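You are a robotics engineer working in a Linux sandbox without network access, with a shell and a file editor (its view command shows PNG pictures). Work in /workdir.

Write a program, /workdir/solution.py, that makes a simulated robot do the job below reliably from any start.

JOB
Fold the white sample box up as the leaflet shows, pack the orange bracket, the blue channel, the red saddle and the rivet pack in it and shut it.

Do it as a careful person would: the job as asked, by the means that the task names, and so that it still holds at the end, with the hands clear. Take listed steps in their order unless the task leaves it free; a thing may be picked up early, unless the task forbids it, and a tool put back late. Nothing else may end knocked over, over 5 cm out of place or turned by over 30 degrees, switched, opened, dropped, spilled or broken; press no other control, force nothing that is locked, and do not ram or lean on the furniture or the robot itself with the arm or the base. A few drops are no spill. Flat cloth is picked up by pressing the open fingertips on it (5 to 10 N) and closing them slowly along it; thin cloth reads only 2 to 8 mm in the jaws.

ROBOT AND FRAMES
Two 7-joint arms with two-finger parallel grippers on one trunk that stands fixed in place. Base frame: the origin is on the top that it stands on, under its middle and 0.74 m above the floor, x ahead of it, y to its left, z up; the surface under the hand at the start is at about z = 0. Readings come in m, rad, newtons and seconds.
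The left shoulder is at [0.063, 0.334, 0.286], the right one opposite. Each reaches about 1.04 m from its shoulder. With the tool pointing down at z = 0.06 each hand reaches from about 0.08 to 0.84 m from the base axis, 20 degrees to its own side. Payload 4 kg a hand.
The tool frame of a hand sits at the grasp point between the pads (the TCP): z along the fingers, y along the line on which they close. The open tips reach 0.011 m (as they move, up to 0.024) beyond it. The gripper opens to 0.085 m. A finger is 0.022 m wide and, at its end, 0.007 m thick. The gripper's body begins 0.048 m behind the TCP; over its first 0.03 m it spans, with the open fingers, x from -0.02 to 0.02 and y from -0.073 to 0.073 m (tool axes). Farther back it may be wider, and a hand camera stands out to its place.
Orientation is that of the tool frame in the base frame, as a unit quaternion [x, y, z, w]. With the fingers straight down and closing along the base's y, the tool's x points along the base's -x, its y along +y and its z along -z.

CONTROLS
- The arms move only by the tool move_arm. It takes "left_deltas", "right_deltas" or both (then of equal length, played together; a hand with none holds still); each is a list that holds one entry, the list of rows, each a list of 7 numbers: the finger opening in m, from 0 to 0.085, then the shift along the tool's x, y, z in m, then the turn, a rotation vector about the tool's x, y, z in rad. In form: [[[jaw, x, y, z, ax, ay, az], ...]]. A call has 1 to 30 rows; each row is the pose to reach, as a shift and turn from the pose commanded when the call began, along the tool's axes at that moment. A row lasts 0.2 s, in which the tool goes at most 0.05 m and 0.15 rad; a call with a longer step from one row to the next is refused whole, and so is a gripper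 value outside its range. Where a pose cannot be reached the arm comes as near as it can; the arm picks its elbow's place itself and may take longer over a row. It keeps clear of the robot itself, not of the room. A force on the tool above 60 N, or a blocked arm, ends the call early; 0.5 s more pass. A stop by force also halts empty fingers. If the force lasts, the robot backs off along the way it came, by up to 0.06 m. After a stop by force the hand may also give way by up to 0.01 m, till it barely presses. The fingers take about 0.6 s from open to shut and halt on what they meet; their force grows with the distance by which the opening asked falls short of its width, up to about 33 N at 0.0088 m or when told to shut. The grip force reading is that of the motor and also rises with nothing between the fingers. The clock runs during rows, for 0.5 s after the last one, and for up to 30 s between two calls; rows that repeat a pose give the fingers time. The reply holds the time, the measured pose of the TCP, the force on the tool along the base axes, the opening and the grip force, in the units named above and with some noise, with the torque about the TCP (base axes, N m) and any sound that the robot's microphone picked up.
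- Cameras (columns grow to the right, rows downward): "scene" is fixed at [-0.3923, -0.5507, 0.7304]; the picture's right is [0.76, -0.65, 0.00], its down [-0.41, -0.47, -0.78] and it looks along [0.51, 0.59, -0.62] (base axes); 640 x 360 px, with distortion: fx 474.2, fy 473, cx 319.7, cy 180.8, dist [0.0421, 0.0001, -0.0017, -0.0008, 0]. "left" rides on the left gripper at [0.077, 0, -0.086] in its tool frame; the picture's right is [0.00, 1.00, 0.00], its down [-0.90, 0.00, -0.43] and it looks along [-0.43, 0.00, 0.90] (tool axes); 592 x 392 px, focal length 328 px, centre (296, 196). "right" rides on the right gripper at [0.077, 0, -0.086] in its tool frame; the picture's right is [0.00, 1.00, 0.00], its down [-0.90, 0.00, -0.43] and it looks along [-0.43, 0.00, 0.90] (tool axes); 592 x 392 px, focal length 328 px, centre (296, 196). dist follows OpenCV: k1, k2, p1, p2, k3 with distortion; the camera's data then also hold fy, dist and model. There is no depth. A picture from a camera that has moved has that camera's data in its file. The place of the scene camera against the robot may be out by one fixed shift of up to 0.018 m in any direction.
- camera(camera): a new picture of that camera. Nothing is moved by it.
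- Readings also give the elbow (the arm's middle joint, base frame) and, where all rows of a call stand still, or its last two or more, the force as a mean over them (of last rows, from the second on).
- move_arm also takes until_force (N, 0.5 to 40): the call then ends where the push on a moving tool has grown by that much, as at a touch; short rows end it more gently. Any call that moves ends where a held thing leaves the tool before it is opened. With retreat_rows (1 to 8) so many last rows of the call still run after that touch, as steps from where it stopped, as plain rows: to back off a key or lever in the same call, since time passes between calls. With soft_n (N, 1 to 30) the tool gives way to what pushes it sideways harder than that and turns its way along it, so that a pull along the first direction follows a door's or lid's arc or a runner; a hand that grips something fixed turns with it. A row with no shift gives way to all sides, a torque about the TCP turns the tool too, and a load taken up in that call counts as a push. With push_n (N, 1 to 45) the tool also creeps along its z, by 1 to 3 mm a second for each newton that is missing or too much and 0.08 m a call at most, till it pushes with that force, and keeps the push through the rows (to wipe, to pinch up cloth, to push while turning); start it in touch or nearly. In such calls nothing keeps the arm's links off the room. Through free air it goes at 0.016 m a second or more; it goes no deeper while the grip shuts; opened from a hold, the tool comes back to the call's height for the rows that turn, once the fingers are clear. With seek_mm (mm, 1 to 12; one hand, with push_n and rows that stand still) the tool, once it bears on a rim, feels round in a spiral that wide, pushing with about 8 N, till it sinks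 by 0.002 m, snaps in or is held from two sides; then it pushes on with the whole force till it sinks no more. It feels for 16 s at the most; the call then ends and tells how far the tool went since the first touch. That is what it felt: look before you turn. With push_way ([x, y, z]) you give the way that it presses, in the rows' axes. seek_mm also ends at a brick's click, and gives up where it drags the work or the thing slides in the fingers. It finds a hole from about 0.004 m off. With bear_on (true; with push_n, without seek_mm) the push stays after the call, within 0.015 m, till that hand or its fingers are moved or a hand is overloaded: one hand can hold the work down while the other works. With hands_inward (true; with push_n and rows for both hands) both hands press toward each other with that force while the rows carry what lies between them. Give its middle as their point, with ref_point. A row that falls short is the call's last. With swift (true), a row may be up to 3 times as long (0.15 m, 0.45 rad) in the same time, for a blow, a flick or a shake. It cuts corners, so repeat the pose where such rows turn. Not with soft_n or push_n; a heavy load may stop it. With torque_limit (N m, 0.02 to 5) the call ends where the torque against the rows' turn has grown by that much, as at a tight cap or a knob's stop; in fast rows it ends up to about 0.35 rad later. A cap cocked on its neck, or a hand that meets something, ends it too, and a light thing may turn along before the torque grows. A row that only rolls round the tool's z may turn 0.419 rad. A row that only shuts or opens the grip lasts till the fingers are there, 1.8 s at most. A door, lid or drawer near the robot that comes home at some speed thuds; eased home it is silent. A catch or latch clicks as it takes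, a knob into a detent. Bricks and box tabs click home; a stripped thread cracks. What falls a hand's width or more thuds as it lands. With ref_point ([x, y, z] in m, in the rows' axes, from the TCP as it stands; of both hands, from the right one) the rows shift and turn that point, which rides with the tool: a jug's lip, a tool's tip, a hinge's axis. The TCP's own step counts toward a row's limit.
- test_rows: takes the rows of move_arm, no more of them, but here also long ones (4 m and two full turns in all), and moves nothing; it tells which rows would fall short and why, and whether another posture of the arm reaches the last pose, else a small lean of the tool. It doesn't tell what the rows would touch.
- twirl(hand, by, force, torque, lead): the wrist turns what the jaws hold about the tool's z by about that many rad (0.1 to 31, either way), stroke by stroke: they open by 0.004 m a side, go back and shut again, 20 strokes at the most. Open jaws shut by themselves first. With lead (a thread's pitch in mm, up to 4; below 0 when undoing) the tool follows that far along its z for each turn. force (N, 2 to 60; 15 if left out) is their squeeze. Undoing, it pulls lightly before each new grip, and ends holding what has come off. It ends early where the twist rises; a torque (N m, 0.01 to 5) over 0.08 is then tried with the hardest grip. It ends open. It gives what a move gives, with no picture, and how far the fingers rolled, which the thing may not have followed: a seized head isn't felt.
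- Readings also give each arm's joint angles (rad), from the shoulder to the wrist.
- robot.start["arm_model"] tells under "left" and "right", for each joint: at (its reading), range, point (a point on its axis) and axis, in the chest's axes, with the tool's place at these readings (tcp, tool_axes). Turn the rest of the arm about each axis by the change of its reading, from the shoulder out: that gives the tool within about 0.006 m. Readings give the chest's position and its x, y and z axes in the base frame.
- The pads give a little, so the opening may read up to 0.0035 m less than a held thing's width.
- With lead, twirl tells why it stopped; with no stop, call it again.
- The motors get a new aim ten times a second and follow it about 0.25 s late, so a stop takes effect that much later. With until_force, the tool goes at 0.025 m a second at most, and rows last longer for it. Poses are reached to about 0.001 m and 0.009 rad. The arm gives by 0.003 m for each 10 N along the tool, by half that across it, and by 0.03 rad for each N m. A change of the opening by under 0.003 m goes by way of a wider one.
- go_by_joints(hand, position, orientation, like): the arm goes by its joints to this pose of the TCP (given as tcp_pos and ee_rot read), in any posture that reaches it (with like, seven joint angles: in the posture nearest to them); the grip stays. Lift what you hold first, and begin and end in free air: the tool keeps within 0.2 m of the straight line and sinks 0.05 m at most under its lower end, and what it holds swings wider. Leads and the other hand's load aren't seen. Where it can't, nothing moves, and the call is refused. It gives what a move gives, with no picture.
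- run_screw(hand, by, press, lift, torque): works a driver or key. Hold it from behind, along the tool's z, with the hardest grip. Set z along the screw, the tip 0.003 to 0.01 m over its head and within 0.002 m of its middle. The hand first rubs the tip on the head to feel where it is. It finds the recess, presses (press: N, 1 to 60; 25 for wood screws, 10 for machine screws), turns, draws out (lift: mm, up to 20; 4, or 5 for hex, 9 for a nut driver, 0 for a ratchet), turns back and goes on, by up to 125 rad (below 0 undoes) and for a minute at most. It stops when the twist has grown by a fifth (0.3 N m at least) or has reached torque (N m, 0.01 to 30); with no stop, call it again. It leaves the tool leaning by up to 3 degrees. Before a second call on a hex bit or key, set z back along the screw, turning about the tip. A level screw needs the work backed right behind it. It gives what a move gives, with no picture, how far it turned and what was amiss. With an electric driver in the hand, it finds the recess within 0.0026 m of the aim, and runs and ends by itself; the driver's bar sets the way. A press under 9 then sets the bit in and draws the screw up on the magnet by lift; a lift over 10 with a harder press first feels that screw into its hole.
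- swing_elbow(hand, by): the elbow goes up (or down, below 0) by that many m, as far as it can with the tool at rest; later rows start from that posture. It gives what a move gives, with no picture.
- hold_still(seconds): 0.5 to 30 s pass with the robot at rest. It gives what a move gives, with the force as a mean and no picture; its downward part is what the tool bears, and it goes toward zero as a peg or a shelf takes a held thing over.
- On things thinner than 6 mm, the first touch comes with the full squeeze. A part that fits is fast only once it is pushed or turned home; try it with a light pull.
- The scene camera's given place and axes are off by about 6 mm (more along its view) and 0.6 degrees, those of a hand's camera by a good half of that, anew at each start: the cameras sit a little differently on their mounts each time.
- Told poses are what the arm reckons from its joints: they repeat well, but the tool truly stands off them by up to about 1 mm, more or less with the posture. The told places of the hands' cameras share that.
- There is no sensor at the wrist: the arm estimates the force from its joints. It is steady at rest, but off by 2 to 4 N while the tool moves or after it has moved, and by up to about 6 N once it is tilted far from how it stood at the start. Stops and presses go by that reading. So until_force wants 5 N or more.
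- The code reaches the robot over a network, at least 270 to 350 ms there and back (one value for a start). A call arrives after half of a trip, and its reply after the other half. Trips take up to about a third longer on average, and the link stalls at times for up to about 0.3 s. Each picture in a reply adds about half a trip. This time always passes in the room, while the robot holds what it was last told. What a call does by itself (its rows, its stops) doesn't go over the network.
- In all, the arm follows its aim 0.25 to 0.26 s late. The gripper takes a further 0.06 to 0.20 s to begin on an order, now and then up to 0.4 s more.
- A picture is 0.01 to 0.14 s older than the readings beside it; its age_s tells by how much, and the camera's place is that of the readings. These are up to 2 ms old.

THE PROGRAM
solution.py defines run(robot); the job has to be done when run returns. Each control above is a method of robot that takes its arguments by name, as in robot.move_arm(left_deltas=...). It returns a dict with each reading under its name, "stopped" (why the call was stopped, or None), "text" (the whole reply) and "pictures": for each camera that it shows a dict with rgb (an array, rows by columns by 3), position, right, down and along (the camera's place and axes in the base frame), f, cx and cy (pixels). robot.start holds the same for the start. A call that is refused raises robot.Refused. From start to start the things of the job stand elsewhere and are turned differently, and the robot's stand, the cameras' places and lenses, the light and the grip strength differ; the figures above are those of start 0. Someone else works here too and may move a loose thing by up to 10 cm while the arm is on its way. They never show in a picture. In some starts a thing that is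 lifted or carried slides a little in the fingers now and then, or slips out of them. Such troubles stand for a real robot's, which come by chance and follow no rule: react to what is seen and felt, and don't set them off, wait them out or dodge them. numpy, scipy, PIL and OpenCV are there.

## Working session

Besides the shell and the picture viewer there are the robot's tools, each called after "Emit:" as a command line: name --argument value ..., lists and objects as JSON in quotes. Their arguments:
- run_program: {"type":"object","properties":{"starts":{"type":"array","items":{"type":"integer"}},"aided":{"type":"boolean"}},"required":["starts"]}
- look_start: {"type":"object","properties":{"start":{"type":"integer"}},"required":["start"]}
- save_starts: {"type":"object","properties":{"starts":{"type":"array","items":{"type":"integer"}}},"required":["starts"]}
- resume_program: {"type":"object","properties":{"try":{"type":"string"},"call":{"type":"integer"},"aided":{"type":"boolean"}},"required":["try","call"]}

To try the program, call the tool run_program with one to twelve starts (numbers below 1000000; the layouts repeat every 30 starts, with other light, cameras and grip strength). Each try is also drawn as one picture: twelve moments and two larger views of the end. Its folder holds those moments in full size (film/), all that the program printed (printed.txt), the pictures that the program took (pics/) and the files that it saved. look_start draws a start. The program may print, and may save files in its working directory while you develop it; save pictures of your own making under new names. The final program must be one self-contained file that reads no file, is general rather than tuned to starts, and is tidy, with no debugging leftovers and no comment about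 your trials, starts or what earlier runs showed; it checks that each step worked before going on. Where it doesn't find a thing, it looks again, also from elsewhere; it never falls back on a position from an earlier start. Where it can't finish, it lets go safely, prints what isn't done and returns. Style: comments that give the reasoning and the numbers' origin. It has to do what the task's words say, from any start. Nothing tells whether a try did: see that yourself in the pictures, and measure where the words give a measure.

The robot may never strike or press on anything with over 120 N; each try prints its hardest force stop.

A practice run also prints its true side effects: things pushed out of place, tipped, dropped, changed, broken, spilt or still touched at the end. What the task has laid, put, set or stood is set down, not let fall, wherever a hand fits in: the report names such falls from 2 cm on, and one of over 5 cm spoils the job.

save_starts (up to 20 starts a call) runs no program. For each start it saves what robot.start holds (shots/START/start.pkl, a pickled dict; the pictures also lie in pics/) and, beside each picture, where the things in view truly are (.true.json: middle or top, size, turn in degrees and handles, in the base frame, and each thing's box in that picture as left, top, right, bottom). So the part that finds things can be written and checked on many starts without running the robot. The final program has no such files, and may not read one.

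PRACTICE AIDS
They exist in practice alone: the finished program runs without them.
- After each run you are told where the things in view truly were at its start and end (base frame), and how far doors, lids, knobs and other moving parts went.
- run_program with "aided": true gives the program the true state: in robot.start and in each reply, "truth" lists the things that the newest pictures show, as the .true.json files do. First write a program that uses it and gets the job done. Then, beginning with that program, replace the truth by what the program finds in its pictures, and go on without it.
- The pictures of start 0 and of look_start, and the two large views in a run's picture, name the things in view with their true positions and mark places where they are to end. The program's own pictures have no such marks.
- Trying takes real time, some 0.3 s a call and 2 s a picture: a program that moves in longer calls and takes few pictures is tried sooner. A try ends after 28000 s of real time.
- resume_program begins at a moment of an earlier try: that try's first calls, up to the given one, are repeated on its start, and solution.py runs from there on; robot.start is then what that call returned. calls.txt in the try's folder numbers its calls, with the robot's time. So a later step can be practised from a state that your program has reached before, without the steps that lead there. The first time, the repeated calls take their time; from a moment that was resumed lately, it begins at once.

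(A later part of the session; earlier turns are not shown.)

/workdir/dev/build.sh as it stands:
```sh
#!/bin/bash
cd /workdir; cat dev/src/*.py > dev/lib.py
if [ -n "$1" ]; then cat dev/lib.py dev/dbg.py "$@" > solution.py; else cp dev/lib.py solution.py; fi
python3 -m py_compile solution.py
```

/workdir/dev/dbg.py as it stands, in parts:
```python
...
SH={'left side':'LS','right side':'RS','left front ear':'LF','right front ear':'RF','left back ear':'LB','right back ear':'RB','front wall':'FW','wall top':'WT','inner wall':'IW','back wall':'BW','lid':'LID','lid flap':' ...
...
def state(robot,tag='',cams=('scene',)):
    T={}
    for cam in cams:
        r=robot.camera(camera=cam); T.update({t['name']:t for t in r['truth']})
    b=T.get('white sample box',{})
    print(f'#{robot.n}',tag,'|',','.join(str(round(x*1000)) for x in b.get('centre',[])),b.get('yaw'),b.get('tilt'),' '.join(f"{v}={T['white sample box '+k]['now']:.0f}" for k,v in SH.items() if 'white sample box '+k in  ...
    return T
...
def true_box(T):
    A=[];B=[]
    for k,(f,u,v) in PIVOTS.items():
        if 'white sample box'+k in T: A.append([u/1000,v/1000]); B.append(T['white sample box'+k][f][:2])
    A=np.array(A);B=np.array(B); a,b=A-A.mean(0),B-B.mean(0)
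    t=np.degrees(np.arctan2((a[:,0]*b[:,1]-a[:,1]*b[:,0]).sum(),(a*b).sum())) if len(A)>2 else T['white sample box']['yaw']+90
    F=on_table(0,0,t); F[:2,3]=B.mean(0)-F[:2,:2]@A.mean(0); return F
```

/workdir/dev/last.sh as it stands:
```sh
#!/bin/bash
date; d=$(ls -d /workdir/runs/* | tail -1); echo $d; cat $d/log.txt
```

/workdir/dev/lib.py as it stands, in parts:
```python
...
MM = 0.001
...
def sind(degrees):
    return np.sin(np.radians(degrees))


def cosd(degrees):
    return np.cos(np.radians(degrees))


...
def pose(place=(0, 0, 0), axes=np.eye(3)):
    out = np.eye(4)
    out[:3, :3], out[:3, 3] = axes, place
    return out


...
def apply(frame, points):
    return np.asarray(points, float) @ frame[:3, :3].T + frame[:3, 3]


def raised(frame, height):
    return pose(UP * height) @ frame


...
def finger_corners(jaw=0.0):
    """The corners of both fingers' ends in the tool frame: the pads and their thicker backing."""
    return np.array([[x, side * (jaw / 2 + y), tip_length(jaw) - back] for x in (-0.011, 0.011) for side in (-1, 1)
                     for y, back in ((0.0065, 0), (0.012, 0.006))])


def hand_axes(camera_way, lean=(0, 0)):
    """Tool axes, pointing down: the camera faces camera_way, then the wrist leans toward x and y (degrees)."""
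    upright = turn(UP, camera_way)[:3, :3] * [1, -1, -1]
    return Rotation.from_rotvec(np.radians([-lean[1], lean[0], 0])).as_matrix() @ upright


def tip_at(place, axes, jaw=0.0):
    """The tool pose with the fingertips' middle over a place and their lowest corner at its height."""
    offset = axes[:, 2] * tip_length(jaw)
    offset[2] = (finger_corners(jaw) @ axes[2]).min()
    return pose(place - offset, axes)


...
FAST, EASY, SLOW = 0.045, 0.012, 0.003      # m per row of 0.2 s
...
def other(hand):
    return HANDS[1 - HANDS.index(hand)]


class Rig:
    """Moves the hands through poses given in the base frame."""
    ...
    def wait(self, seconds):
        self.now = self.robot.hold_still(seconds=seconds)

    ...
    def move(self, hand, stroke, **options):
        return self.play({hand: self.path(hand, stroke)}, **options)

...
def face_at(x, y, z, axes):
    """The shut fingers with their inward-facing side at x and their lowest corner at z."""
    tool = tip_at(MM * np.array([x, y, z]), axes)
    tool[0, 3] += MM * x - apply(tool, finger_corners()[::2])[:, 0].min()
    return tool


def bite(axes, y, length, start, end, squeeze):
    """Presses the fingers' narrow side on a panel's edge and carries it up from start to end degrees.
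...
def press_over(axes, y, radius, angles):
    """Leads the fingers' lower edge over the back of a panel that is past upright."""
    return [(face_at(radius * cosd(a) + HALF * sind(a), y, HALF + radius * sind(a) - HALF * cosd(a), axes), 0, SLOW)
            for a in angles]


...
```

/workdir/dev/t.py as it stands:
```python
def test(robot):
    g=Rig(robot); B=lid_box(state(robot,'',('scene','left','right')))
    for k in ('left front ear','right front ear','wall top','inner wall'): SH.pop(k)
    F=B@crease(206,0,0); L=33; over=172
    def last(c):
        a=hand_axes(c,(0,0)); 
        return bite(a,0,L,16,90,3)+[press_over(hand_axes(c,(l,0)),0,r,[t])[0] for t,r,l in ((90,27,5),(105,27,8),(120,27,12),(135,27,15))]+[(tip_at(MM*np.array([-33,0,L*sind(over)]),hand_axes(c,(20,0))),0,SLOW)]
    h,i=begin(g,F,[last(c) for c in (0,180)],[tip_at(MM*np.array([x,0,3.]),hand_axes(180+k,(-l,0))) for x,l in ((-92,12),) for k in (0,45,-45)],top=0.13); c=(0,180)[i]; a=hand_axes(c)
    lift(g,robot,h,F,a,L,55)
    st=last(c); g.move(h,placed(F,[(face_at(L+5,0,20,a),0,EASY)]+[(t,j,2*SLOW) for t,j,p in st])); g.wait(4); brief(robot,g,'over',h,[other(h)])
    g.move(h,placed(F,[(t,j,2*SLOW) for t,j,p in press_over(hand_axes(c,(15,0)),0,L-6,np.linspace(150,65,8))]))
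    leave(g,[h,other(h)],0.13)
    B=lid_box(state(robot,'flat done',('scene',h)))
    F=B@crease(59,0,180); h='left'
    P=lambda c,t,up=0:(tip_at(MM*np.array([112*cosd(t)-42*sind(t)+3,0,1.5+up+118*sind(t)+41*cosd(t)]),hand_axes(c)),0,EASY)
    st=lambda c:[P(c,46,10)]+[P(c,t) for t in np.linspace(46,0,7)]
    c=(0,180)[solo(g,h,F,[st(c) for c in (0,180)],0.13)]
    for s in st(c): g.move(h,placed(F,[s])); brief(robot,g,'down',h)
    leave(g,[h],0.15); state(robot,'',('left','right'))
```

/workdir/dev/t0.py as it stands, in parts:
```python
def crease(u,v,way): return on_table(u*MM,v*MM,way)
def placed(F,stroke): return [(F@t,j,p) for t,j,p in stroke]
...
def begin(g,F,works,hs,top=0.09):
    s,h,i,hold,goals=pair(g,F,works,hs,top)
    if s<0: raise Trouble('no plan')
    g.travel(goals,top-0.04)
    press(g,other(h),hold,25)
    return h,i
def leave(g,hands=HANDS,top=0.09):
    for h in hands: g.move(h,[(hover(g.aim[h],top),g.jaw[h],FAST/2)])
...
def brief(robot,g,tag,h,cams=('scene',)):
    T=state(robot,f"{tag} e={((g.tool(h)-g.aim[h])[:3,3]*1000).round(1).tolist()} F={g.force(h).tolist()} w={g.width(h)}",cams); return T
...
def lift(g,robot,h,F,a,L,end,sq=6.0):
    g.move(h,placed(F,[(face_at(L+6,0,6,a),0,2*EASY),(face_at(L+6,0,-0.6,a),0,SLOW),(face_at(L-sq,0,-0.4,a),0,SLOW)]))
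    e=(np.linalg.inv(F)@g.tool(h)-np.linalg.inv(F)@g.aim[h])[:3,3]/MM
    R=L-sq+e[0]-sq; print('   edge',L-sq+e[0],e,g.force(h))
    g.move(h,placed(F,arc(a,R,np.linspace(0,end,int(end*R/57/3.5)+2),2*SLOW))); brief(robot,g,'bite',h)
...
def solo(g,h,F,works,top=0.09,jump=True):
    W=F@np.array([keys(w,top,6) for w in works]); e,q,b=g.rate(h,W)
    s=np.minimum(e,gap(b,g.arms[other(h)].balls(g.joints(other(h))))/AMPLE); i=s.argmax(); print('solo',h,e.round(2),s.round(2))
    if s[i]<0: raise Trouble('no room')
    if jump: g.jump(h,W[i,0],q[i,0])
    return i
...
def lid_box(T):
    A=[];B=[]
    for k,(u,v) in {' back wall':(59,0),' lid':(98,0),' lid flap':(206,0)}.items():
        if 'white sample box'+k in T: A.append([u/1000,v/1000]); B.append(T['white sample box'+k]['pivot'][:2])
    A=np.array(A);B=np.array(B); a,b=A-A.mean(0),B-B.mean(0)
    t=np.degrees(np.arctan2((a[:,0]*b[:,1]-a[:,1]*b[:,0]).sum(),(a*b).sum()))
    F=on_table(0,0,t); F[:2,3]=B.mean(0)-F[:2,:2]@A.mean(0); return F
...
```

Emit:
resume_program --try "041_start3" --call 198 --aided true

```text
start 3: the program ran to its end; ended at 580 s after 39 calls; force stops 0; side effects: none; picture: runs/043_start3/film.png
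truly, at the start (base frame, m): white sample box middle [0.256, -0.02, 0.002], turned 83.0 degrees; orange bracket middle [0.185, -0.377, 0.014], turned -85.0 degrees; white sample box inside top [0.254, -0.02, 0.003], turned 83.0 degrees; blue channel middle [0.055, -0.24, 0.012], turned -4.0 degrees; red saddle middle [0.157, 0.201, 0.012], turned -139.0 degrees; rivet pack middle [0.337, -0.237, 0.012], turned 158.0 degrees; white sample box inner wall middle [0.379, -0.036, 0.002], turned to 0.0 degrees (shut 90.0, open 0.0); white sample box wall top middle [0.357, -0.033, 0.002], turned to -0.0 degrees (shut 90.0, open 0.0); white sample box front wall middle [0.334, -0.03, 0.002], turned to -0.0 degrees (shut 90.0, open 0.0); white sample box right front ear middle [0.35, 0.085, 0.002], turned to 0.0 degrees (shut 90.0, open 0.0); white sample box left front ear middle [0.32, -0.145, 0.002], turned to 0.0 degrees (shut 90.0, open 0.0); white sample box right side middle [0.271, 0.095, 0.002], turned to 0.0 degrees (shut 90.0, open 0.0); white sample box left side middle [0.241, -0.135, 0.002], turned to 0.0 degrees (shut 90.0, open 0.0); white sample box back wall middle [0.178, -0.01, 0.002], turned to -0.0 degrees (shut 90.0, open 0.0); white sample box right back ear middle [0.193, 0.105, 0.002], turned to 0.0 degrees (shut 90.0, open 0.0); white sample box left back ear middle [0.163, -0.125, 0.002], turned to 0.0 degrees (shut 90.0, open 0.0)
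truly, at the end (base frame, m): white sample box middle [0.274, 0.083, 0.002], turned 178.0 degrees; orange bracket middle [0.185, -0.377, 0.014], turned -85.0 degrees; white sample box inside top [0.274, 0.082, 0.003], turned 178.0 degrees; blue channel middle [0.055, -0.24, 0.012], turned -4.0 degrees; red saddle middle [0.157, 0.201, 0.012], turned -139.0 degrees; rivet pack middle [0.337, -0.237, 0.012], turned 158.0 degrees; white sample box lid flap middle [0.268, -0.099, 0.107], turned to 0.2 degrees (shut 90.0, open 0.0); white sample box wall top middle [0.276, 0.14, 0.041], turned to 82.9 degrees (shut 90.0, open 0.0); white sample box inner wall middle [0.276, 0.136, 0.022], turned to 96.0 degrees (shut 90.0, open 0.0); white sample box front wall middle [0.276, 0.143, 0.021], turned to 89.3 degrees (shut 90.0, open 0.0); white sample box lid middle [0.27, -0.047, 0.062], turned to 0.1 degrees (shut 90.0, open 0.0); white sample box left lid wing middle [0.36, -0.043, 0.074], turned to 98.6 degrees (shut 90.0, open 0.0); white sample box right lid wing middle [0.18, -0.037, 0.074], turned to 99.2 degrees (shut 90.0, open 0.0); white sample box left side middle [0.371, 0.08, 0.021], turned to 88.7 degrees (shut 90.0, open 0.0); white sample box right side middle [0.177, 0.087, 0.021], turned to 88.6 degrees (shut 90.0, open 0.0); white sample box left back ear middle [0.347, 0.025, 0.021], turned to 89.3 degrees (shut 90.0, open 0.0)
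truly, parts that move: white sample box inner wall turns from 90 (shut) to 0 (open) degrees: 0 at the start, 0 to 96 on the way, 96 at the end; white sample box wall top turns from 90 (shut) to 0 (open) degrees: -0 at the start, -0 to 82.9 on the way, 82.9 at the end; white sample box front wall turns from 90 (shut) to 0 (open) degrees: -0 at the start, -0 to 89.3 on the way, 89.3 at the end; white sample box right front ear turns from 90 (shut) to 0 (open) degrees: 0 at the start, 0 to 0 on the way, 0 at the end; white sample box left front ear turns from 90 (shut) to 0 (open) degrees: 0 at the start, 0 to 0 on the way, 0 at the end; white sample box right side turns from 90 (shut) to 0 (open) degrees: 0 at the start, 0 to 88.7 on the way, 88.6 at the end; white sample box left side turns from 90 (shut) to 0 (open) degrees: 0 at the start, 0 to 88.7 on the way, 88.7 at the end; white sample box back wall turns from 90 (shut) to 0 (open) degrees: -0 at the start, -0 to 45 on the way, 40.2 at the end
```

```bash
/workdir/dev/last.sh | grep -v -E "^   press" | cut -c1-260
```

```text
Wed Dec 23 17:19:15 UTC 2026
/workdir/runs/043_start3
#3  | 270,62,43 -180 45 LS=89 RS=89 LB=89 RB=90 WT=83 IW=96 BW=45 LW=99 RW=99
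pair (np.float64(0.06880755106730252), 'right', np.int64(0)) [0.0, -0.2079, -0.9781]
   edge 30.7 [3.7, 0.2, 0.1636] [2.5, -7.3, 1.2]
#10 bite e=[-3.8,-10.4,-1.7] F=[2.1,-20.3,0.5] w=0.0 | 273,70,39 178 39 LS=89 RS=89 LB=89 RB=90 BW=39 LID=6 FL=8 LW=99 RW=99
#14 over e=[-0.2,-0.3,-0.1] F=[1.3,-0.2,0.8] w=0.0 | 273,69,39 178 39 LS=89 RS=89 LB=89 RB=90 BW=39 LW=99 RW=99
#19 flat done | 273,69,39 178 39 LS=89 RS=89 LB=89 RB=90 FW=89 BW=39 RW=99
solo left [1.0, 1.0] [1.0, 1.0]
#22 down e=[0.4,0.3,0.0] F=[-1.0,-0.3,0.1] w=0.0 | 273,69,39 178 39 LS=89 RS=89 LB=89 RB=90 FW=89 BW=39
#24 down e=[0.1,0.6,-0.2] F=[-0.8,0.0,0.4] w=0.0 | 273,69,39 178 39 LS=89 RS=89 LB=89 RB=90 FW=89 BW=39
#26 down e=[-0.1,-0.0,-0.2] F=[-1.0,0.8,0.1] w=0.0 | 273,69,39 178 39 LS=89 RS=89 LB=89 RB=90 FW=89 BW=39
#28 down e=[-0.5,0.6,-0.6] F=[-0.7,0.7,-0.6] w=0.0 | 274,83,2 178 0 LS=89 RS=89 LB=89 RB=90 FW=89 BW=40
#30 down e=[0.3,0.4,-0.4] F=[-0.3,0.0,-1.3] w=0.0 | 274,83,2 178 0 LS=89 RS=89 LB=89 RB=90 BW=40 RW=99
#32 down e=[-0.0,0.2,-0.3] F=[-0.1,-0.7,-1.2] w=0.0 | 274,83,2 178 0 LS=89 RS=89 LB=89 RB=90 BW=40 LW=99
#34 down e=[0.1,0.6,0.1] F=[-0.2,-0.9,-1.5] w=0.0 | 274,83,2 178 0 LS=89 RS=89 LB=89 RB=90 BW=40 LW=99
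#36 down e=[0.1,0.1,-0.0] F=[0.6,-0.9,-0.5] w=0.0 | 274,83,2 178 0 LS=89 RS=89 LB=89 RB=90 BW=40 LW=99
#39  | 274,83,2 178 0 LS=89 RS=89 LB=89 FW=89 LW=99 RW=99
```

```bash
cd /workdir
python3 - <<'E'
s=open('dev/t.py').read()
i=s.index("[tip_at(MM*np.array([x,0,3.])"); j=s.index(",top=0.13)",i)
s=s[:i]+"[tip_at(MM*np.array([-52,38*k,3.]),hand_axes(c*k,(lx,ly*k))) for k in (1,-1) for lx,ly in ((-10,20),(-10,30),(-15,25)) for c in (90,120,60)]"+s[j:]
s=s.replace("    for s in st(c): g.move(h,placed(F,[s])); brief(robot,g,'down',h)","    g.move(h,placed(F,st(c)))")
open('dev/t.py','w').write(s)
E
dev/build.sh dev/t0.py dev/t.py
```

```text
(no output)
```

Emit:
resume_program --try "041_start3" --call 198 --aided true

```text
start 3: the program ran to its end; ended at 574 s after 25 calls; force stops 0; side effects: none; picture: runs/044_start3/film.png
truly, at the start (base frame, m): white sample box middle [0.256, -0.02, 0.002], turned 83.0 degrees; orange bracket middle [0.185, -0.377, 0.014], turned -85.0 degrees; white sample box inside top [0.254, -0.02, 0.003], turned 83.0 degrees; blue channel middle [0.055, -0.24, 0.012], turned -4.0 degrees; red saddle middle [0.157, 0.201, 0.012], turned -139.0 degrees; rivet pack middle [0.337, -0.237, 0.012], turned 158.0 degrees; white sample box inner wall middle [0.379, -0.036, 0.002], turned to 0.0 degrees (shut 90.0, open 0.0); white sample box wall top middle [0.357, -0.033, 0.002], turned to -0.0 degrees (shut 90.0, open 0.0); white sample box front wall middle [0.334, -0.03, 0.002], turned to -0.0 degrees (shut 90.0, open 0.0); white sample box right front ear middle [0.35, 0.085, 0.002], turned to 0.0 degrees (shut 90.0, open 0.0); white sample box left front ear middle [0.32, -0.145, 0.002], turned to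 0.0 degrees (shut 90.0, open 0.0); white sample box right side middle [0.271, 0.095, 0.002], turned to 0.0 degrees (shut 90.0, open 0.0); white sample box left side middle [0.241, -0.135, 0.002], turned to 0.0 degrees (shut 90.0, open 0.0); white sample box back wall middle [0.178, -0.01, 0.002], turned to -0.0 degrees (shut 90.0, open 0.0); white sample box right back ear middle [0.193, 0.105, 0.002], turned to 0.0 degrees (shut 90.0, open 0.0); white sample box left back ear middle [0.163, -0.125, 0.002], turned to 0.0 degrees (shut 90.0, open 0.0)
truly, at the end (base frame, m): white sample box middle [0.273, 0.082, 0.002], turned 179.0 degrees; orange bracket middle [0.185, -0.377, 0.014], turned -85.0 degrees; white sample box inside top [0.273, 0.08, 0.003], turned 179.0 degrees; blue channel middle [0.055, -0.24, 0.012], turned -4.0 degrees; red saddle middle [0.157, 0.201, 0.012], turned -139.0 degrees; rivet pack middle [0.337, -0.237, 0.012], turned 158.0 degrees; white sample box lid flap middle [0.269, -0.094, 0.114], turned to 1.4 degrees (shut 90.0, open 0.0); white sample box wall top middle [0.275, 0.138, 0.041], turned to 82.9 degrees (shut 90.0, open 0.0); white sample box inner wall middle [0.275, 0.134, 0.022], turned to 96.0 degrees (shut 90.0, open 0.0); white sample box front wall middle [0.275, 0.141, 0.021], turned to 89.3 degrees (shut 90.0, open 0.0); white sample box lid middle [0.271, -0.045, 0.066], turned to 0.1 degrees (shut 90.0, open 0.0); white sample box left lid wing middle [0.361, -0.039, 0.078], turned to 98.6 degrees (shut 90.0, open 0.0); white sample box right lid wing middle [0.181, -0.035, 0.078], turned to 99.2 degrees (shut 90.0, open 0.0); white sample box right side middle [0.177, 0.084, 0.021], turned to 88.6 degrees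 (shut 90.0, open 0.0); white sample box left side middle [0.37, 0.079, 0.021], turned to 88.7 degrees (shut 90.0, open 0.0); white sample box right back ear middle [0.198, 0.028, 0.021], turned to 89.9 degrees (shut 90.0, open 0.0)
truly, parts that move: white sample box inner wall turns from 90 (shut) to 0 (open) degrees: 0 at the start, 0 to 96 on the way, 96 at the end; white sample box wall top turns from 90 (shut) to 0 (open) degrees: -0 at the start, -0 to 82.9 on the way, 82.9 at the end; white sample box front wall turns from 90 (shut) to 0 (open) degrees: -0 at the start, -0 to 89.3 on the way, 89.3 at the end; white sample box right front ear turns from 90 (shut) to 0 (open) degrees: 0 at the start, 0 to 0 on the way, 0 at the end; white sample box left front ear turns from 90 (shut) to 0 (open) degrees: 0 at the start, 0 to 0 on the way, 0 at the end; white sample box right side turns from 90 (shut) to 0 (open) degrees: 0 at the start, 0 to 88.7 on the way, 88.6 at the end; white sample box left side turns from 90 (shut) to 0 (open) degrees: 0 at the start, 0 to 88.7 on the way, 88.7 at the end; white sample box back wall turns from 90 (shut) to 0 (open) degrees: -0 at the start, -0 to 45 on the way, 43.8 at the end
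```

```bash
/workdir/dev/last.sh | grep -v -E "^   press" | cut -c1-260; tail -5 $(ls -d /workdir/runs/* | tail -1)/calls.txt | tr '\n' ';'
```

```text
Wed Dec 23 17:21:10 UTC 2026
/workdir/runs/044_start3
#3  | 270,62,43 -180 45 LS=89 RS=89 LB=89 RB=90 WT=83 IW=96 BW=45 LW=99 RW=99
pair (np.float64(0.06880755106730252), 'right', np.int64(0)) [-0.4974, -0.1658, -0.8515]
   edge 30.8 [3.8, -0.2, 0.2636] [2.5, -9.1, 0.6]
#11 bite e=[-0.0,0.1,-0.1] F=[0.5,-0.4,-1.7] w=0.0 | 273,64,43 179 45 LS=89 LB=89 RB=90 BW=45 LW=99 RW=99
#15 over e=[-0.2,-0.1,0.2] F=[1.4,-0.2,0.1] w=0.0 | 273,64,43 179 45 LS=89 LB=89 RB=90 BW=45 FL=2 LW=99 RW=99
#20 flat done | 273,64,43 179 45 LS=89 LB=89 FW=89 BW=45 FL=2 LW=99 RW=99
solo left [1.0, 1.0] [1.0, 1.0]
#25  | 273,82,2 179 0 LS=89 RS=89 RB=90 FW=89 FL=1 LW=99 RW=99
219 566.3 s go_by_joints;220 570.1 s move_arm;221 572.2 s move_arm;222 572.7 s camera;223 573.2 s camera;
```

```bash
cd /workdir && python3 - <<'E'
s=open('dev/t.py').read()
s=s.replace("    lift(g,robot,h,F,a,L,55)\n","    o=other(h); g.move(o,[(raised(g.aim[o],-0.007),0,SLOW)]); brief(robot,g,'held',o)\n    lift(g,robot,h,F,a,L,55,7.5)\n")
open('dev/t.py','w').write(s)
E
dev/build.sh dev/t0.py dev/t.py
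```

```text
(no output)
```

Emit:
resume_program --try "041_start3" --call 198 --aided true

```text
start 3: the program ran to its end; ended at 576 s after 27 calls; force stops 0; side effects: none; picture: runs/045_start3/film.png
truly, at the start (base frame, m): white sample box middle [0.256, -0.02, 0.002], turned 83.0 degrees; orange bracket middle [0.185, -0.377, 0.014], turned -85.0 degrees; white sample box inside top [0.254, -0.02, 0.003], turned 83.0 degrees; blue channel middle [0.055, -0.24, 0.012], turned -4.0 degrees; red saddle middle [0.157, 0.201, 0.012], turned -139.0 degrees; rivet pack middle [0.337, -0.237, 0.012], turned 158.0 degrees; white sample box inner wall middle [0.379, -0.036, 0.002], turned to 0.0 degrees (shut 90.0, open 0.0); white sample box wall top middle [0.357, -0.033, 0.002], turned to -0.0 degrees (shut 90.0, open 0.0); white sample box front wall middle [0.334, -0.03, 0.002], turned to -0.0 degrees (shut 90.0, open 0.0); white sample box right front ear middle [0.35, 0.085, 0.002], turned to 0.0 degrees (shut 90.0, open 0.0); white sample box left front ear middle [0.32, -0.145, 0.002], turned to 0.0 degrees (shut 90.0, open 0.0); white sample box right side middle [0.271, 0.095, 0.002], turned to 0.0 degrees (shut 90.0, open 0.0); white sample box left side middle [0.241, -0.135, 0.002], turned to 0.0 degrees (shut 90.0, open 0.0); white sample box back wall middle [0.178, -0.01, 0.002], turned to -0.0 degrees (shut 90.0, open 0.0); white sample box right back ear middle [0.193, 0.105, 0.002], turned to 0.0 degrees (shut 90.0, open 0.0); white sample box left back ear middle [0.163, -0.125, 0.002], turned to 0.0 degrees (shut 90.0, open 0.0)
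truly, at the end (base frame, m): white sample box middle [0.272, 0.081, 0.002], turned 180.0 degrees; orange bracket middle [0.185, -0.377, 0.014], turned -85.0 degrees; white sample box inside top [0.272, 0.079, 0.003], turned 180.0 degrees; blue channel middle [0.055, -0.24, 0.012], turned -4.0 degrees; red saddle middle [0.157, 0.201, 0.012], turned -139.0 degrees; rivet pack middle [0.337, -0.237, 0.012], turned 158.0 degrees; white sample box lid flap middle [0.271, -0.071, 0.113], turned to 99.8 degrees (shut 90.0, open 0.0); white sample box wall top middle [0.272, 0.137, 0.041], turned to 82.9 degrees (shut 90.0, open 0.0); white sample box inner wall middle [0.272, 0.133, 0.022], turned to 96.0 degrees (shut 90.0, open 0.0); white sample box front wall middle [0.272, 0.14, 0.021], turned to 89.3 degrees (shut 90.0, open 0.0); white sample box lid middle [0.271, -0.045, 0.066], turned to 0.1 degrees (shut 90.0, open 0.0); white sample box right lid wing middle [0.181, -0.036, 0.078], turned to 99.2 degrees (shut 90.0, open 0.0); white sample box left lid wing middle [0.361, -0.038, 0.078], turned to 98.6 degrees (shut 90.0, open 0.0); white sample box right side middle [0.175, 0.082, 0.021], turned to 88.6 degrees (shut 90.0, open 0.0); white sample box left side middle [0.369, 0.08, 0.021], turned to 88.7 degrees (shut 90.0, open 0.0); white sample box right back ear middle [0.197, 0.026, 0.021], turned to 89.9 degrees (shut 90.0, open 0.0)
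truly, parts that move: white sample box inner wall turns from 90 (shut) to 0 (open) degrees: 0 at the start, 0 to 96 on the way, 96 at the end; white sample box wall top turns from 90 (shut) to 0 (open) degrees: -0 at the start, -0 to 82.9 on the way, 82.9 at the end; white sample box front wall turns from 90 (shut) to 0 (open) degrees: -0 at the start, -0 to 89.3 on the way, 89.3 at the end; white sample box right front ear turns from 90 (shut) to 0 (open) degrees: 0 at the start, 0 to 0 on the way, 0 at the end; white sample box left front ear turns from 90 (shut) to 0 (open) degrees: 0 at the start, 0 to 0 on the way, 0 at the end; white sample box right side turns from 90 (shut) to 0 (open) degrees: 0 at the start, 0 to 88.7 on the way, 88.6 at the end; white sample box left side turns from 90 (shut) to 0 (open) degrees: 0 at the start, 0 to 88.7 on the way, 88.7 at the end; white sample box back wall turns from 90 (shut) to 0 (open) degrees: -0 at the start, -0 to 45 on the way, 44.1 at the end
```

```bash
/workdir/dev/last.sh | cut -c1-260; tail -5 $(ls -d /workdir/runs/* | tail -1)/calls.txt | tr '\n' ';'
```

```text
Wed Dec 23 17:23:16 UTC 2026
/workdir/runs/045_start3
#3  | 270,62,43 -180 45 LS=89 RS=89 LB=89 RB=90 WT=83 IW=96 BW=45 LW=99 RW=99
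pair (np.float64(0.06880755106730252), 'right', np.int64(0)) [-0.4974, -0.1658, -0.8515]
   press 0.0105 19.1 [-1.2, 5.3, 19.4]
#10 held e=[-0.1,0.2,15.3] F=[-3.4,9.4,33.6] w=0.0 | 270,62,43 -180 45 LS=89 LB=89 RB=90 BW=45 LW=99 RW=99
   edge 30.9 [5.4, -0.4, 0.4636] [4.0, -10.7, 0.8]
#13 bite e=[-0.9,-9.3,1.7] F=[3.7,-19.2,7.3] w=0.0 | 271,62,44 180 45 LS=89 LB=89 RB=90 BW=45 FL=42 LW=99 RW=99
#17 over e=[0.5,-0.0,1.7] F=[2.5,-3.0,2.9] w=0.0 | 271,62,44 180 45 LS=89 LB=89 RB=90 BW=45 FL=170 LW=99 RW=99
#22 flat done | 272,62,43 180 45 LS=89 LB=89 FW=89 BW=45 FL=100 LW=99 RW=99
solo left [1.0, 1.0] [1.0, 1.0]
#27  | 272,81,2 180 0 LS=89 RS=89 RB=90 FW=89 FL=100 LW=99 RW=99
221 569.1 s go_by_joints;222 572.9 s move_arm;223 575.0 s move_arm;224 575.5 s camera;225 576.1 s camera;
```

```bash
cd /workdir
cat > dev/t.py <<'E'
def test(robot):
    g=Rig(robot); B=true_box(state(robot,'',('scene','left','right')))
    for k in ('left front ear','right front ear','wall top','inner wall'): SH.pop(k)
    F=B@crease(59,0,0)
    def P(c,b,l,r=97,extra=0):
        t=b+l; x=39*cosd(b)+r*cosd(t)+1.5*sind(t); z=1.5+39*sind(b)+r*sind(t)-1.5*cosd(t)
        return (face_at(x,0,z-extra,hand_axes(c,(np.interp(t,(44,110),(35,0)),0))),0,EASY)
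    way=[(38,0,112),(38,0,100),(50,0),(60,0),(70,3),(80,10),(86,20),(86,35),(86,50),(86,62),(85,72),(85,80),(85,86),(87,89),(90,90),(90,90,97,5),(90,90,97,12)]
    st=lambda c:[P(c,*w) for w in way]
    hs=[tip_at(MM*np.array([-122,70*k,42.5]),hand_axes(c,(0,25*k))) for k in (1,-1) for c in (180,150*k,120*k)]
    h,i=begin(g,F,[st(c)[:10] for c in (0,)],hs,top=0.15); c=0
    g.move(h,placed(F,st(c)[:2]))
    for k in range(2,len(way)):
        g.move(h,placed(F,[st(c)[k]]))
        if k in (3,5,7) or k>8: brief(robot,g,f'{way[k]}',h,[other(h)])
        if k==9: leave(g,[other(h)],0.2)
    g.wait(3)
    leave(g,[h],0.16); state(robot,'free',('scene','left')); g.wait(20); state(robot,'later',('scene','left'))
E
dev/build.sh dev/t0.py dev/t.py
```

```text
(no output)
```

Emit:
resume_program --try "045_start3" --call 223 --aided true

```text
start 3: the program ran to its end; ended at 577 s after 3 calls; force stops 0; side effects: none; picture: runs/046_start3/film.png
truly, at the start (base frame, m): white sample box middle [0.256, -0.02, 0.002], turned 83.0 degrees; orange bracket middle [0.185, -0.377, 0.014], turned -85.0 degrees; white sample box inside top [0.254, -0.02, 0.003], turned 83.0 degrees; blue channel middle [0.055, -0.24, 0.012], turned -4.0 degrees; red saddle middle [0.157, 0.201, 0.012], turned -139.0 degrees; rivet pack middle [0.337, -0.237, 0.012], turned 158.0 degrees; white sample box inner wall middle [0.379, -0.036, 0.002], turned to 0.0 degrees (shut 90.0, open 0.0); white sample box wall top middle [0.357, -0.033, 0.002], turned to -0.0 degrees (shut 90.0, open 0.0); white sample box front wall middle [0.334, -0.03, 0.002], turned to -0.0 degrees (shut 90.0, open 0.0); white sample box right front ear middle [0.35, 0.085, 0.002], turned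 to 0.0 degrees (shut 90.0, open 0.0); white sample box left front ear middle [0.32, -0.145, 0.002], turned to 0.0 degrees (shut 90.0, open 0.0); white sample box right side middle [0.271, 0.095, 0.002], turned to 0.0 degrees (shut 90.0, open 0.0); white sample box left side middle [0.241, -0.135, 0.002], turned to 0.0 degrees (shut 90.0, open 0.0); white sample box back wall middle [0.178, -0.01, 0.002], turned to -0.0 degrees (shut 90.0, open 0.0); white sample box right back ear middle [0.193, 0.105, 0.002], turned to 0.0 degrees (shut 90.0, open 0.0); white sample box left back ear middle [0.163, -0.125, 0.002], turned to 0.0 degrees (shut 90.0, open 0.0)
truly, at the end (base frame, m): white sample box middle [0.272, 0.081, 0.002], turned 180.0 degrees; orange bracket middle [0.185, -0.377, 0.014], turned -85.0 degrees; white sample box inside top [0.272, 0.079, 0.003], turned 180.0 degrees; blue channel middle [0.055, -0.24, 0.012], turned -4.0 degrees; red saddle middle [0.157, 0.201, 0.012], turned -139.0 degrees; rivet pack middle [0.337, -0.237, 0.012], turned 158.0 degrees; white sample box lid flap middle [0.271, -0.071, 0.113], turned to 99.8 degrees (shut 90.0, open 0.0); white sample box wall top middle [0.272, 0.137, 0.041], turned to 82.9 degrees (shut 90.0, open 0.0); white sample box inner wall middle [0.272, 0.133, 0.022], turned to 96.0 degrees (shut 90.0, open 0.0); white sample box front wall middle [0.272, 0.14, 0.021], turned to 89.3 degrees (shut 90.0, open 0.0); white sample box lid middle [0.271, -0.045, 0.066], turned to 0.1 degrees (shut 90.0, open 0.0); white sample box right lid wing middle [0.181, -0.036, 0.078], turned to 99.2 degrees (shut 90.0, open 0.0); white sample box left lid wing middle [0.361, -0.038, 0.078], turned to 98.6 degrees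 (shut 90.0, open 0.0); white sample box right side middle [0.175, 0.082, 0.021], turned to 88.6 degrees (shut 90.0, open 0.0); white sample box left side middle [0.369, 0.08, 0.021], turned to 88.7 degrees (shut 90.0, open 0.0); white sample box right back ear middle [0.197, 0.026, 0.021], turned to 89.9 degrees (shut 90.0, open 0.0)
truly, parts that move: white sample box inner wall turns from 90 (shut) to 0 (open) degrees: 0 at the start, 0 to 96 on the way, 96 at the end; white sample box wall top turns from 90 (shut) to 0 (open) degrees: -0 at the start, -0 to 82.9 on the way, 82.9 at the end; white sample box front wall turns from 90 (shut) to 0 (open) degrees: -0 at the start, -0 to 89.3 on the way, 89.3 at the end; white sample box right front ear turns from 90 (shut) to 0 (open) degrees: 0 at the start, 0 to 0 on the way, 0 at the end; white sample box left front ear turns from 90 (shut) to 0 (open) degrees: 0 at the start, 0 to 0 on the way, 0 at the end; white sample box right side turns from 90 (shut) to 0 (open) degrees: 0 at the start, 0 to 88.7 on the way, 88.6 at the end; white sample box left side turns from 90 (shut) to 0 (open) degrees: 0 at the start, 0 to 88.7 on the way, 88.7 at the end; white sample box back wall turns from 90 (shut) to 0 (open) degrees: -0 at the start, -0 to 45 on the way, 44.1 at the end
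```

```bash
/workdir/dev/last.sh | cut -c1-260; tail -5 $(ls -d /workdir/runs/* | tail -1)/calls.txt | tr '\n' ';'
```

```text
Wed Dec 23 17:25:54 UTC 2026
/workdir/runs/046_start3
#3  | 272,81,2 180 0 LS=89 RS=89 RB=90 FW=89 WT=83 IW=96 FL=100 LW=99 RW=99
pair (np.float64(-0.5049712314995247), 'right', np.int64(0)) [-0.4226, 0.0041, -0.9063]
Traceback (most recent call last):
  File "solution.py",line 421,in run
    try: test(robot)
         ~~~~^^^^^^^
  File "solution.py",line 629,in test
    h,i=begin(g,F,[st(c)[:10] for c in (0,)],hs,top=0.15); c=0
        ~~~~~^^^^^^^^^^^^^^^^^^^^^^^^^^^^^^^^^^^^^^^^^^^^
  File "solution.py",line 462,in begin
    if s<0: raise Trouble('no plan')
            ^^^^^^^^^^^^^^^^^^^^^^^^
<run_path>.Trouble: no plan

222 572.9 s move_arm;223 575.0 s move_arm;224 575.5 s camera;225 576.1 s camera;226 576.6 s camera;
```

```bash
cd /workdir && cat > dev/t.py <<'E'
def test(robot):
    g=Rig(robot); B=true_box(state(robot,'',('scene','left','right')))
    for k in ('left front ear','right front ear','wall top','inner wall'): SH.pop(k)
    F=B@crease(59,0,0)
    def P(y,b,l,out=0,extra=0):
        t=b+l; x=39*cosd(b)+108*cosd(t)+1.5*sind(t)+out; z=1.5+39*sind(b)+108*sind(t)-1.5*cosd(t)
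        x-=10*cosd(max(t,90)); z-=10*sind(max(t,90))
        return (face_at(x,y,z-extra,hand_axes(0)),0,EASY)
    way=[(44,0,15),(44,0),(50,0),(60,0),(70,3),(80,10),(86,20),(86,35),(86,50),(86,60),(85,72),(85,80),(85,86),(87,89),(90,90),(90,90,0,5),(90,90,0,12)]
    st=lambda c:[P(c,*w) for w in way]
    hs=[tip_at(MM*np.array([-122,75*k,42.5]),hand_axes(c,(-5,28*k))) for k in (1,-1) for c in (180,150*k,120*k)]
    h,i=begin(g,F,[st(c)[:10] for c in (25,-25)],hs,top=0.15); c=(25,-25)[i]
    g.move(h,placed(F,st(c)[:2]))
    for k in range(2,len(way)):
        g.move(h,placed(F,[st(c)[k]]))
        if k in (3,5,7) or k>8: brief(robot,g,f'{way[k]}',h,[other(h)])
        if k==9: leave(g,[other(h)],0.2)
    g.wait(3)
    leave(g,[h],0.16); state(robot,'free',('scene','left')); g.wait(20); state(robot,'later',('scene','left'))
E
dev/build.sh dev/t0.py dev/t.py
```

```text
(no output)
```

Emit:
resume_program --try "045_start3" --call 223 --aided true

```text
start 3: the program ran to its end; ended at 663 s after 44 calls; force stops 0; side effects: none; picture: runs/047_start3/film.png
truly, at the start (base frame, m): white sample box middle [0.256, -0.02, 0.002], turned 83.0 degrees; orange bracket middle [0.185, -0.377, 0.014], turned -85.0 degrees; white sample box inside top [0.254, -0.02, 0.003], turned 83.0 degrees; blue channel middle [0.055, -0.24, 0.012], turned -4.0 degrees; red saddle middle [0.157, 0.201, 0.012], turned -139.0 degrees; rivet pack middle [0.337, -0.237, 0.012], turned 158.0 degrees; white sample box inner wall middle [0.379, -0.036, 0.002], turned to 0.0 degrees (shut 90.0, open 0.0); white sample box wall top middle [0.357, -0.033, 0.002], turned to -0.0 degrees (shut 90.0, open 0.0); white sample box front wall middle [0.334, -0.03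, 0.002], turned to -0.0 degrees (shut 90.0, open 0.0); white sample box right front ear middle [0.35, 0.085, 0.002], turned to 0.0 degrees (shut 90.0, open 0.0); white sample box left front ear middle [0.32, -0.145, 0.002], turned to 0.0 degrees (shut 90.0, open 0.0); white sample box right side middle [0.271, 0.095, 0.002], turned to 0.0 degrees (shut 90.0, open 0.0); white sample box left side middle [0.241, -0.135, 0.002], turned to 0.0 degrees (shut 90.0, open 0.0); white sample box back wall middle [0.178, -0.01, 0.002], turned to -0.0 degrees (shut 90.0, open 0.0); white sample box right back ear middle [0.193, 0.105, 0.002], turned to 0.0 degrees (shut 90.0, open 0.0); white sample box left back ear middle [0.163, -0.125, 0.002], turned to 0.0 degrees (shut 90.0, open 0.0)
truly, at the end (base frame, m): white sample box middle [0.275, 0.122, 0.002], turned 173.0 degrees; orange bracket middle [0.185, -0.377, 0.014], turned -85.0 degrees; white sample box inside top [0.275, 0.121, 0.003], turned 173.0 degrees; blue channel middle [0.055, -0.24, 0.012], turned -4.0 degrees; red saddle middle [0.157, 0.202, 0.012], turned -135.0 degrees; rivet pack middle [0.337, -0.237, 0.012], turned 158.0 degrees; white sample box lid flap middle [0.271, 0.085, 0.128], turned to 99.8 degrees (shut 90.0, open 0.0); white sample box lid middle [0.267, 0.056, 0.084], turned to 55.2 degrees (shut 90.0, open 0.0); white sample box right lid wing middle [0.18, 0.08, 0.082], turned to 99.1 degrees (shut 90.0, open 0.0); white sample box left lid wing middle [0.358, 0.059, 0.082], turned to 98.5 degrees (shut 90.0, open 0.0); white sample box wall top middle [0.281, 0.178, 0.041], turned to 82.9 degrees (shut 90.0, open 0.0); white sample box right back ear middle [0.195, 0.075, 0.021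], turned to 88.3 degrees (shut 90.0, open 0.0); white sample box inner wall middle [0.281, 0.174, 0.023], turned to 96.0 degrees (shut 90.0, open 0.0); white sample box back wall middle [0.267, 0.052, 0.017], turned to 52.3 degrees (shut 90.0, open 0.0); white sample box right side middle [0.179, 0.134, 0.021], turned to 89.5 degrees (shut 90.0, open 0.0); white sample box front wall middle [0.282, 0.181, 0.022], turned to 89.3 degrees (shut 90.0, open 0.0)
truly, parts that move: white sample box inner wall turns from 90 (shut) to 0 (open) degrees: 0 at the start, 0 to 96 on the way, 96 at the end; white sample box wall top turns from 90 (shut) to 0 (open) degrees: -0 at the start, -0 to 82.9 on the way, 82.9 at the end; white sample box front wall turns from 90 (shut) to 0 (open) degrees: -0 at the start, -0 to 90.6 on the way, 89.3 at the end; white sample box right front ear turns from 90 (shut) to 0 (open) degrees: 0 at the start, 0 to 0 on the way, 0 at the end; white sample box left front ear turns from 90 (shut) to 0 (open) degrees: 0 at the start, 0 to 0 on the way, 0 at the end; white sample box right side turns from 90 (shut) to 0 (open) degrees: 0 at the start, 0 to 89.5 on the way, 89.5 at the end; white sample box left side turns from 90 (shut) to 0 (open) degrees: 0 at the start, 0 to 88.7 on the way, 88.7 at the end; white sample box back wall turns from 90 (shut) to 0 (open) degrees: -0 at the start, -0 to 90.7 on the way, 52.3 at the end
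```

```bash
/workdir/dev/last.sh | cut -c1-260; tail -5 $(ls -d /workdir/runs/* | tail -1)/calls.txt | tr '\n' ';'
```

```text
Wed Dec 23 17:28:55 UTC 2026
/workdir/runs/047_start3
#3  | 272,81,2 180 0 LS=89 RS=89 RB=90 FW=89 WT=83 IW=96 FL=100 LW=99 RW=99
pair (np.float64(1.0), 'right', np.int64(1)) [-0.4697, -0.0791, -0.8793]
   press 0.0105 15.4 [-1.4, 1.3, 15.1]
   press 0.01338 22.1 [-3.1, 0.6, 21.8]
#13 (60,0) e=[0.0,-0.6,-0.1] F=[0.6,-1.2,-0.1] w=0.0 | 272,81,2 179 0 LS=89 LB=89 FW=91 BW=58 LID=2 FL=100 LW=99 RW=99
#16 (80,10) e=[-0.2,-0.3,-0.3] F=[0.6,-1.8,-1.8] w=0.0 | 272,81,2 179 1 LS=89 LB=89 FW=91 BW=83 LID=5 FL=100 LW=99 RW=99
#19 (86,35) e=[-0.1,-0.3,0.3] F=[-0.3,-2.5,1.6] w=0.0 | 272,82,2 179 1 LS=89 LB=90 FW=91 BW=91 LID=28 FL=100 LW=99 RW=99
#22 (86,60) e=[-0.1,0.1,-0.1] F=[0.5,-1.4,1.4] w=0.0 | 272,82,2 179 0 LS=89 RS=89 FW=91 BW=91 LID=54 FL=100 LW=99 RW=99
#25 (85,72) e=[0.1,-0.2,-0.2] F=[1.2,-2.3,2.6] w=0.0 | 273,84,2 178 0 RS=89 RB=90 FW=89 BW=91 LID=64 FL=100 LW=99 RW=99
#27 (85,80) e=[-0.2,-0.2,0.2] F=[0.8,0.3,1.6] w=0.0 | 272,85,2 178 0 RS=89 RB=90 FW=89 BW=91 LID=73 FL=100 LW=99 RW=99
#29 (85,86) e=[-0.1,-0.5,0.3] F=[0.5,0.0,2.8] w=0.0 | 272,85,2 178 0 RS=89 RB=90 FW=89 BW=91 LID=79 FL=100 LW=99 RW=99
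#31 (87,89) e=[-0.2,-0.2,-0.2] F=[0.8,-0.7,1.8] w=0.0 | 272,87,2 178 0 RS=89 RB=90 FW=89 BW=91 LID=85 FL=100 LW=99 RW=99
#33 (90,90) e=[-0.1,0.2,0.1] F=[-0.7,1.2,1.8] w=0.0 | 273,89,2 178 0 RS=89 RB=90 FW=89 BW=91 LID=89 FL=100 LW=99 RW=99
#35 (90,90,0,5) e=[0.2,0.1,1.8] F=[-0.3,-0.2,3.3] w=0.0 | 273,89,2 178 0 RS=89 RB=90 FW=89 BW=91 LID=92 FL=100 LW=99 RW=99
#37 (90,90,0,12) e=[0.4,-0.0,6.8] F=[-1.6,-2.6,15.2] w=0.0 | 273,89,2 178 0 RS=90 RB=90 FW=89 BW=91 LID=93 FL=100 LW=99 RW=99
#41 free | 275,122,2 173 0 RS=90 LB=88 RB=88 FW=89 BW=52 LID=55 FL=100 LW=98 RW=99
#44 later | 275,122,2 173 0 RS=90 RB=88 FW=89 BW=52 LID=55 FL=100 LW=98 RW=99
263 639.6 s camera;264 640.2 s camera;265 661.3 s hold_still;266 661.8 s camera;267 662.3 s camera;
```

```bash
cd /workdir
cat >> dev/t0.py <<'E'
def do_flap(g,robot,B,over):
    F=B@crease(206,0,0); L=31
    def last(c):
        a=hand_axes(c,(0,0)); 
        return bite(a,0,L,16,90,3)+[press_over(hand_axes(c,(0,0)),0,r,[t])[0] for t,r in ((90,25),(105,25),(120,25))]+[(tip_at(MM*np.array([L*cosd(over)+6,0,L*sind(over)+1]),a),0,SLOW)]
    h,i=begin(g,F,[last(c) for c in (0,180)],[tip_at(MM*np.array([-55,42*k,3.]),hand_axes(c*k,(lx,ly*k))) for k in (1,-1) for lx,ly in ((-10,30),(-15,35)) for c in (90,120,60)],top=0.13); c=(0,180)[i]; a=hand_axes(c)
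    o=other(h); g.move(o,[(raised(g.aim[o],-0.007),0,SLOW)])
    lift(g,robot,h,F,a,L,55,7.5)
    st=last(c); g.move(h,placed(F,[(face_at(L+5,0,20,a),0,EASY)]+[(t,j,2*SLOW) for t,j,p in st])); g.wait(4); brief(robot,g,'over',h,[other(h)])
    g.move(h,placed(F,[(t,j,2*SLOW) for t,j,p in press_over(a,0,L-6,np.linspace(over-8,60,8))]))
    leave(g,[h,other(h)],0.13)
    return lid_box(state(robot,'flat done',('scene',h)))
def tip_back(g,robot,B,h):
    F=B@crease(59,0,180)
    P=lambda c,t,up=0:(tip_at(MM*np.array([112*cosd(t)-42*sind(t)+3,0,1.5+up+118*sind(t)+41*cosd(t)]),hand_axes(c)),0,EASY)
    st=lambda c:[P(c,46,10)]+[P(c,t) for t in np.linspace(46,10,7)]
    c=(0,180)[solo(g,h,F,[st(c) for c in (0,180)],0.13)]
    g.move(h,placed(F,st(c))); leave(g,[h],0.15)
def corner_at(x,y,z,axes,sign=-1):
    t=pose(np.zeros(3),axes); c=apply(t,finger_corners()[::2]); c=c[np.argsort(-sign*c[:,0])[:2]]
    t[:3,3]=MM*np.array([x,y,z])-[c[:,0].mean(),c[:,1].mean(),c[:,2].min()]; return t
def do_shut(g,robot,B,over=3):
    F=B@crease(59,0,0)
    def P(y,b,l,out=0,extra=0):
        t=b+l; x=39*cosd(b)+108*cosd(t)+1.5*sind(t)+out; z=1.5+39*sind(b)+108*sind(t)-1.5*cosd(t)
        x-=10*cosd(max(t,90)); z-=10*sind(max(t,90))
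        return (face_at(x,y,z-extra,hand_axes(0)),0,EASY)
    way=[(44,0,15),(44,0),(50,0),(60,0),(70,3),(80,10),(86,20),(86,35),(86,50),(86,60),(85,72),(85,80),(85,86),(87,89),(90,90),(90,90,0,5),(90,90,0,12)]
    st=lambda c:[P(c,*w) for w in way]
    hs=[corner_at(-109.5+over,65*k,46,hand_axes(180,(-17,25*k)),1) for k in (1,-1)]
    h,i=begin(g,F,[st(c)[:13] for c in (30,-30)],hs,top=0.15); c=(30,-30)[i]
    g.move(h,placed(F,st(c)[:9]))
    for k in range(9,len(way)):
        g.move(h,placed(F,[st(c)[k]])); brief(robot,g,f'{way[k]}',h,[other(h)])
        if k==13: leave(g,[other(h)],0.1)
    g.wait(3)
    leave(g,[h],0.16); state(robot,'free',('scene','left')); g.wait(20); state(robot,'later',('scene','left'))
E
cat > dev/t.py <<'E'
def test(robot):
    g=Rig(robot); B=lid_box(state(robot,'',('scene','left','right')))
    for k in ('left front ear','right front ear','wall top','inner wall'): SH.pop(k)
    B=do_flap(g,robot,B,150); tip_back(g,robot,B,'left')
    B=true_box(state(robot,'',('scene','left','right')))
    do_shut(g,robot,B)
E
dev/build.sh dev/t0.py dev/t.py
```

```text
(no output)
```

Emit:
resume_program --try "041_start3" --call 198 --aided true

```text
start 3: the program ran to its end; ended at 639 s after 58 calls; force stops 0; side effects: none; picture: runs/048_start3/film.png
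truly, at the start (base frame, m): white sample box middle [0.256, -0.02, 0.002], turned 83.0 degrees; orange bracket middle [0.185, -0.377, 0.014], turned -85.0 degrees; white sample box inside top [0.254, -0.02, 0.003], turned 83.0 degrees; blue channel middle [0.055, -0.24, 0.012], turned -4.0 degrees; red saddle middle [0.157, 0.201, 0.012], turned -139.0 degrees; rivet pack middle [0.337, -0.237, 0.012], turned 158.0 degrees; white sample box inner wall middle [0.379, -0.036, 0.002], turned to 0.0 degrees (shut 90.0, open 0.0); white sample box wall top middle [0.357, -0.033, 0.002], turned to -0.0 degrees (shut 90.0, open 0.0); white sample box front wall middle [0.334, -0.03, 0.002], turned to -0.0 degrees (shut 90.0, open 0.0); white sample box right front ear middle [0.35, 0.085, 0.002], turned to 0.0 degrees (shut 90.0, open 0.0); white sample box left front ear middle [0.32, -0.145, 0.002], turned to 0.0 degrees (shut 90.0, open 0.0); white sample box right side middle [0.271, 0.095, 0.002], turned to 0.0 degrees (shut 90.0, open 0.0); white sample box left side middle [0.241, -0.135, 0.002], turned to 0.0 degrees (shut 90.0, open 0.0); white sample box back wall middle [0.178, -0.01, 0.002], turned to -0.0 degrees (shut 90.0, open 0.0); white sample box right back ear middle [0.193, 0.105, 0.002], turned to 0.0 degrees (shut 90.0, open 0.0); white sample box left back ear middle [0.163, -0.125, 0.002], turned to 0.0 degrees (shut 90.0, open 0.0)
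truly, at the end (base frame, m): white sample box middle [0.269, 0.103, 0.002], turned 172.0 degrees; orange bracket middle [0.185, -0.377, 0.014], turned -85.0 degrees; white sample box inside top [0.269, 0.102, 0.003], turned 172.0 degrees; blue channel middle [0.055, -0.24, 0.012], turned -4.0 degrees; red saddle middle [0.157, 0.201, 0.012], turned -139.0 degrees; rivet pack middle [0.337, -0.237, 0.012], turned 158.0 degrees; white sample box lid flap middle [0.264, 0.067, 0.131], turned to 88.5 degrees (shut 90.0, open 0.0); white sample box lid middle [0.26, 0.037, 0.084], turned to 55.1 degrees (shut 90.0, open 0.0); white sample box right lid wing middle [0.173, 0.063, 0.082], turned to 99.1 degrees (shut 90.0, open 0.0); white sample box left side middle [0.365, 0.09, 0.021], turned to 89.5 degrees (shut 90.0, open 0.0); white sample box wall top middle [0.277, 0.159, 0.041], turned to 82.8 degrees (shut 90.0, open 0.0); white sample box left lid wing middle [0.351, 0.039, 0.082], turned to 98.5 degrees (shut 90.0, open 0.0); white sample box front wall middle [0.277, 0.162, 0.021], turned to 89.3 degrees (shut 90.0, open 0.0); white sample box inner wall middle [0.276, 0.155, 0.022], turned to 96.0 degrees (shut 90.0, open 0.0); white sample box left back ear middle [0.335, 0.037, 0.021], turned to 88.3 degrees (shut 90.0, open 0.0); white sample box right side middle [0.173, 0.117, 0.021], turned to 89.5 degrees (shut 90.0, open 0.0)
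truly, parts that move: white sample box inner wall turns from 90 (shut) to 0 (open) degrees: 0 at the start, 0 to 96 on the way, 96 at the end; white sample box wall top turns from 90 (shut) to 0 (open) degrees: -0 at the start, -0 to 82.9 on the way, 82.8 at the end; white sample box front wall turns from 90 (shut) to 0 (open) degrees: -0 at the start, -0 to 90 on the way, 89.3 at the end; white sample box right front ear turns from 90 (shut) to 0 (open) degrees: 0 at the start, 0 to 0 on the way, 0 at the end; white sample box left front ear turns from 90 (shut) to 0 (open) degrees: 0 at the start, 0 to 0 on the way, 0 at the end; white sample box right side turns from 90 (shut) to 0 (open) degrees: 0 at the start, 0 to 89.5 on the way, 89.5 at the end; white sample box left side turns from 90 (shut) to 0 (open) degrees: 0 at the start, 0 to 89.5 on the way, 89.5 at the end; white sample box back wall turns from 90 (shut) to 0 (open) degrees: -0 at the start, -0 to 90.7 on the way, 52.2 at the end
```

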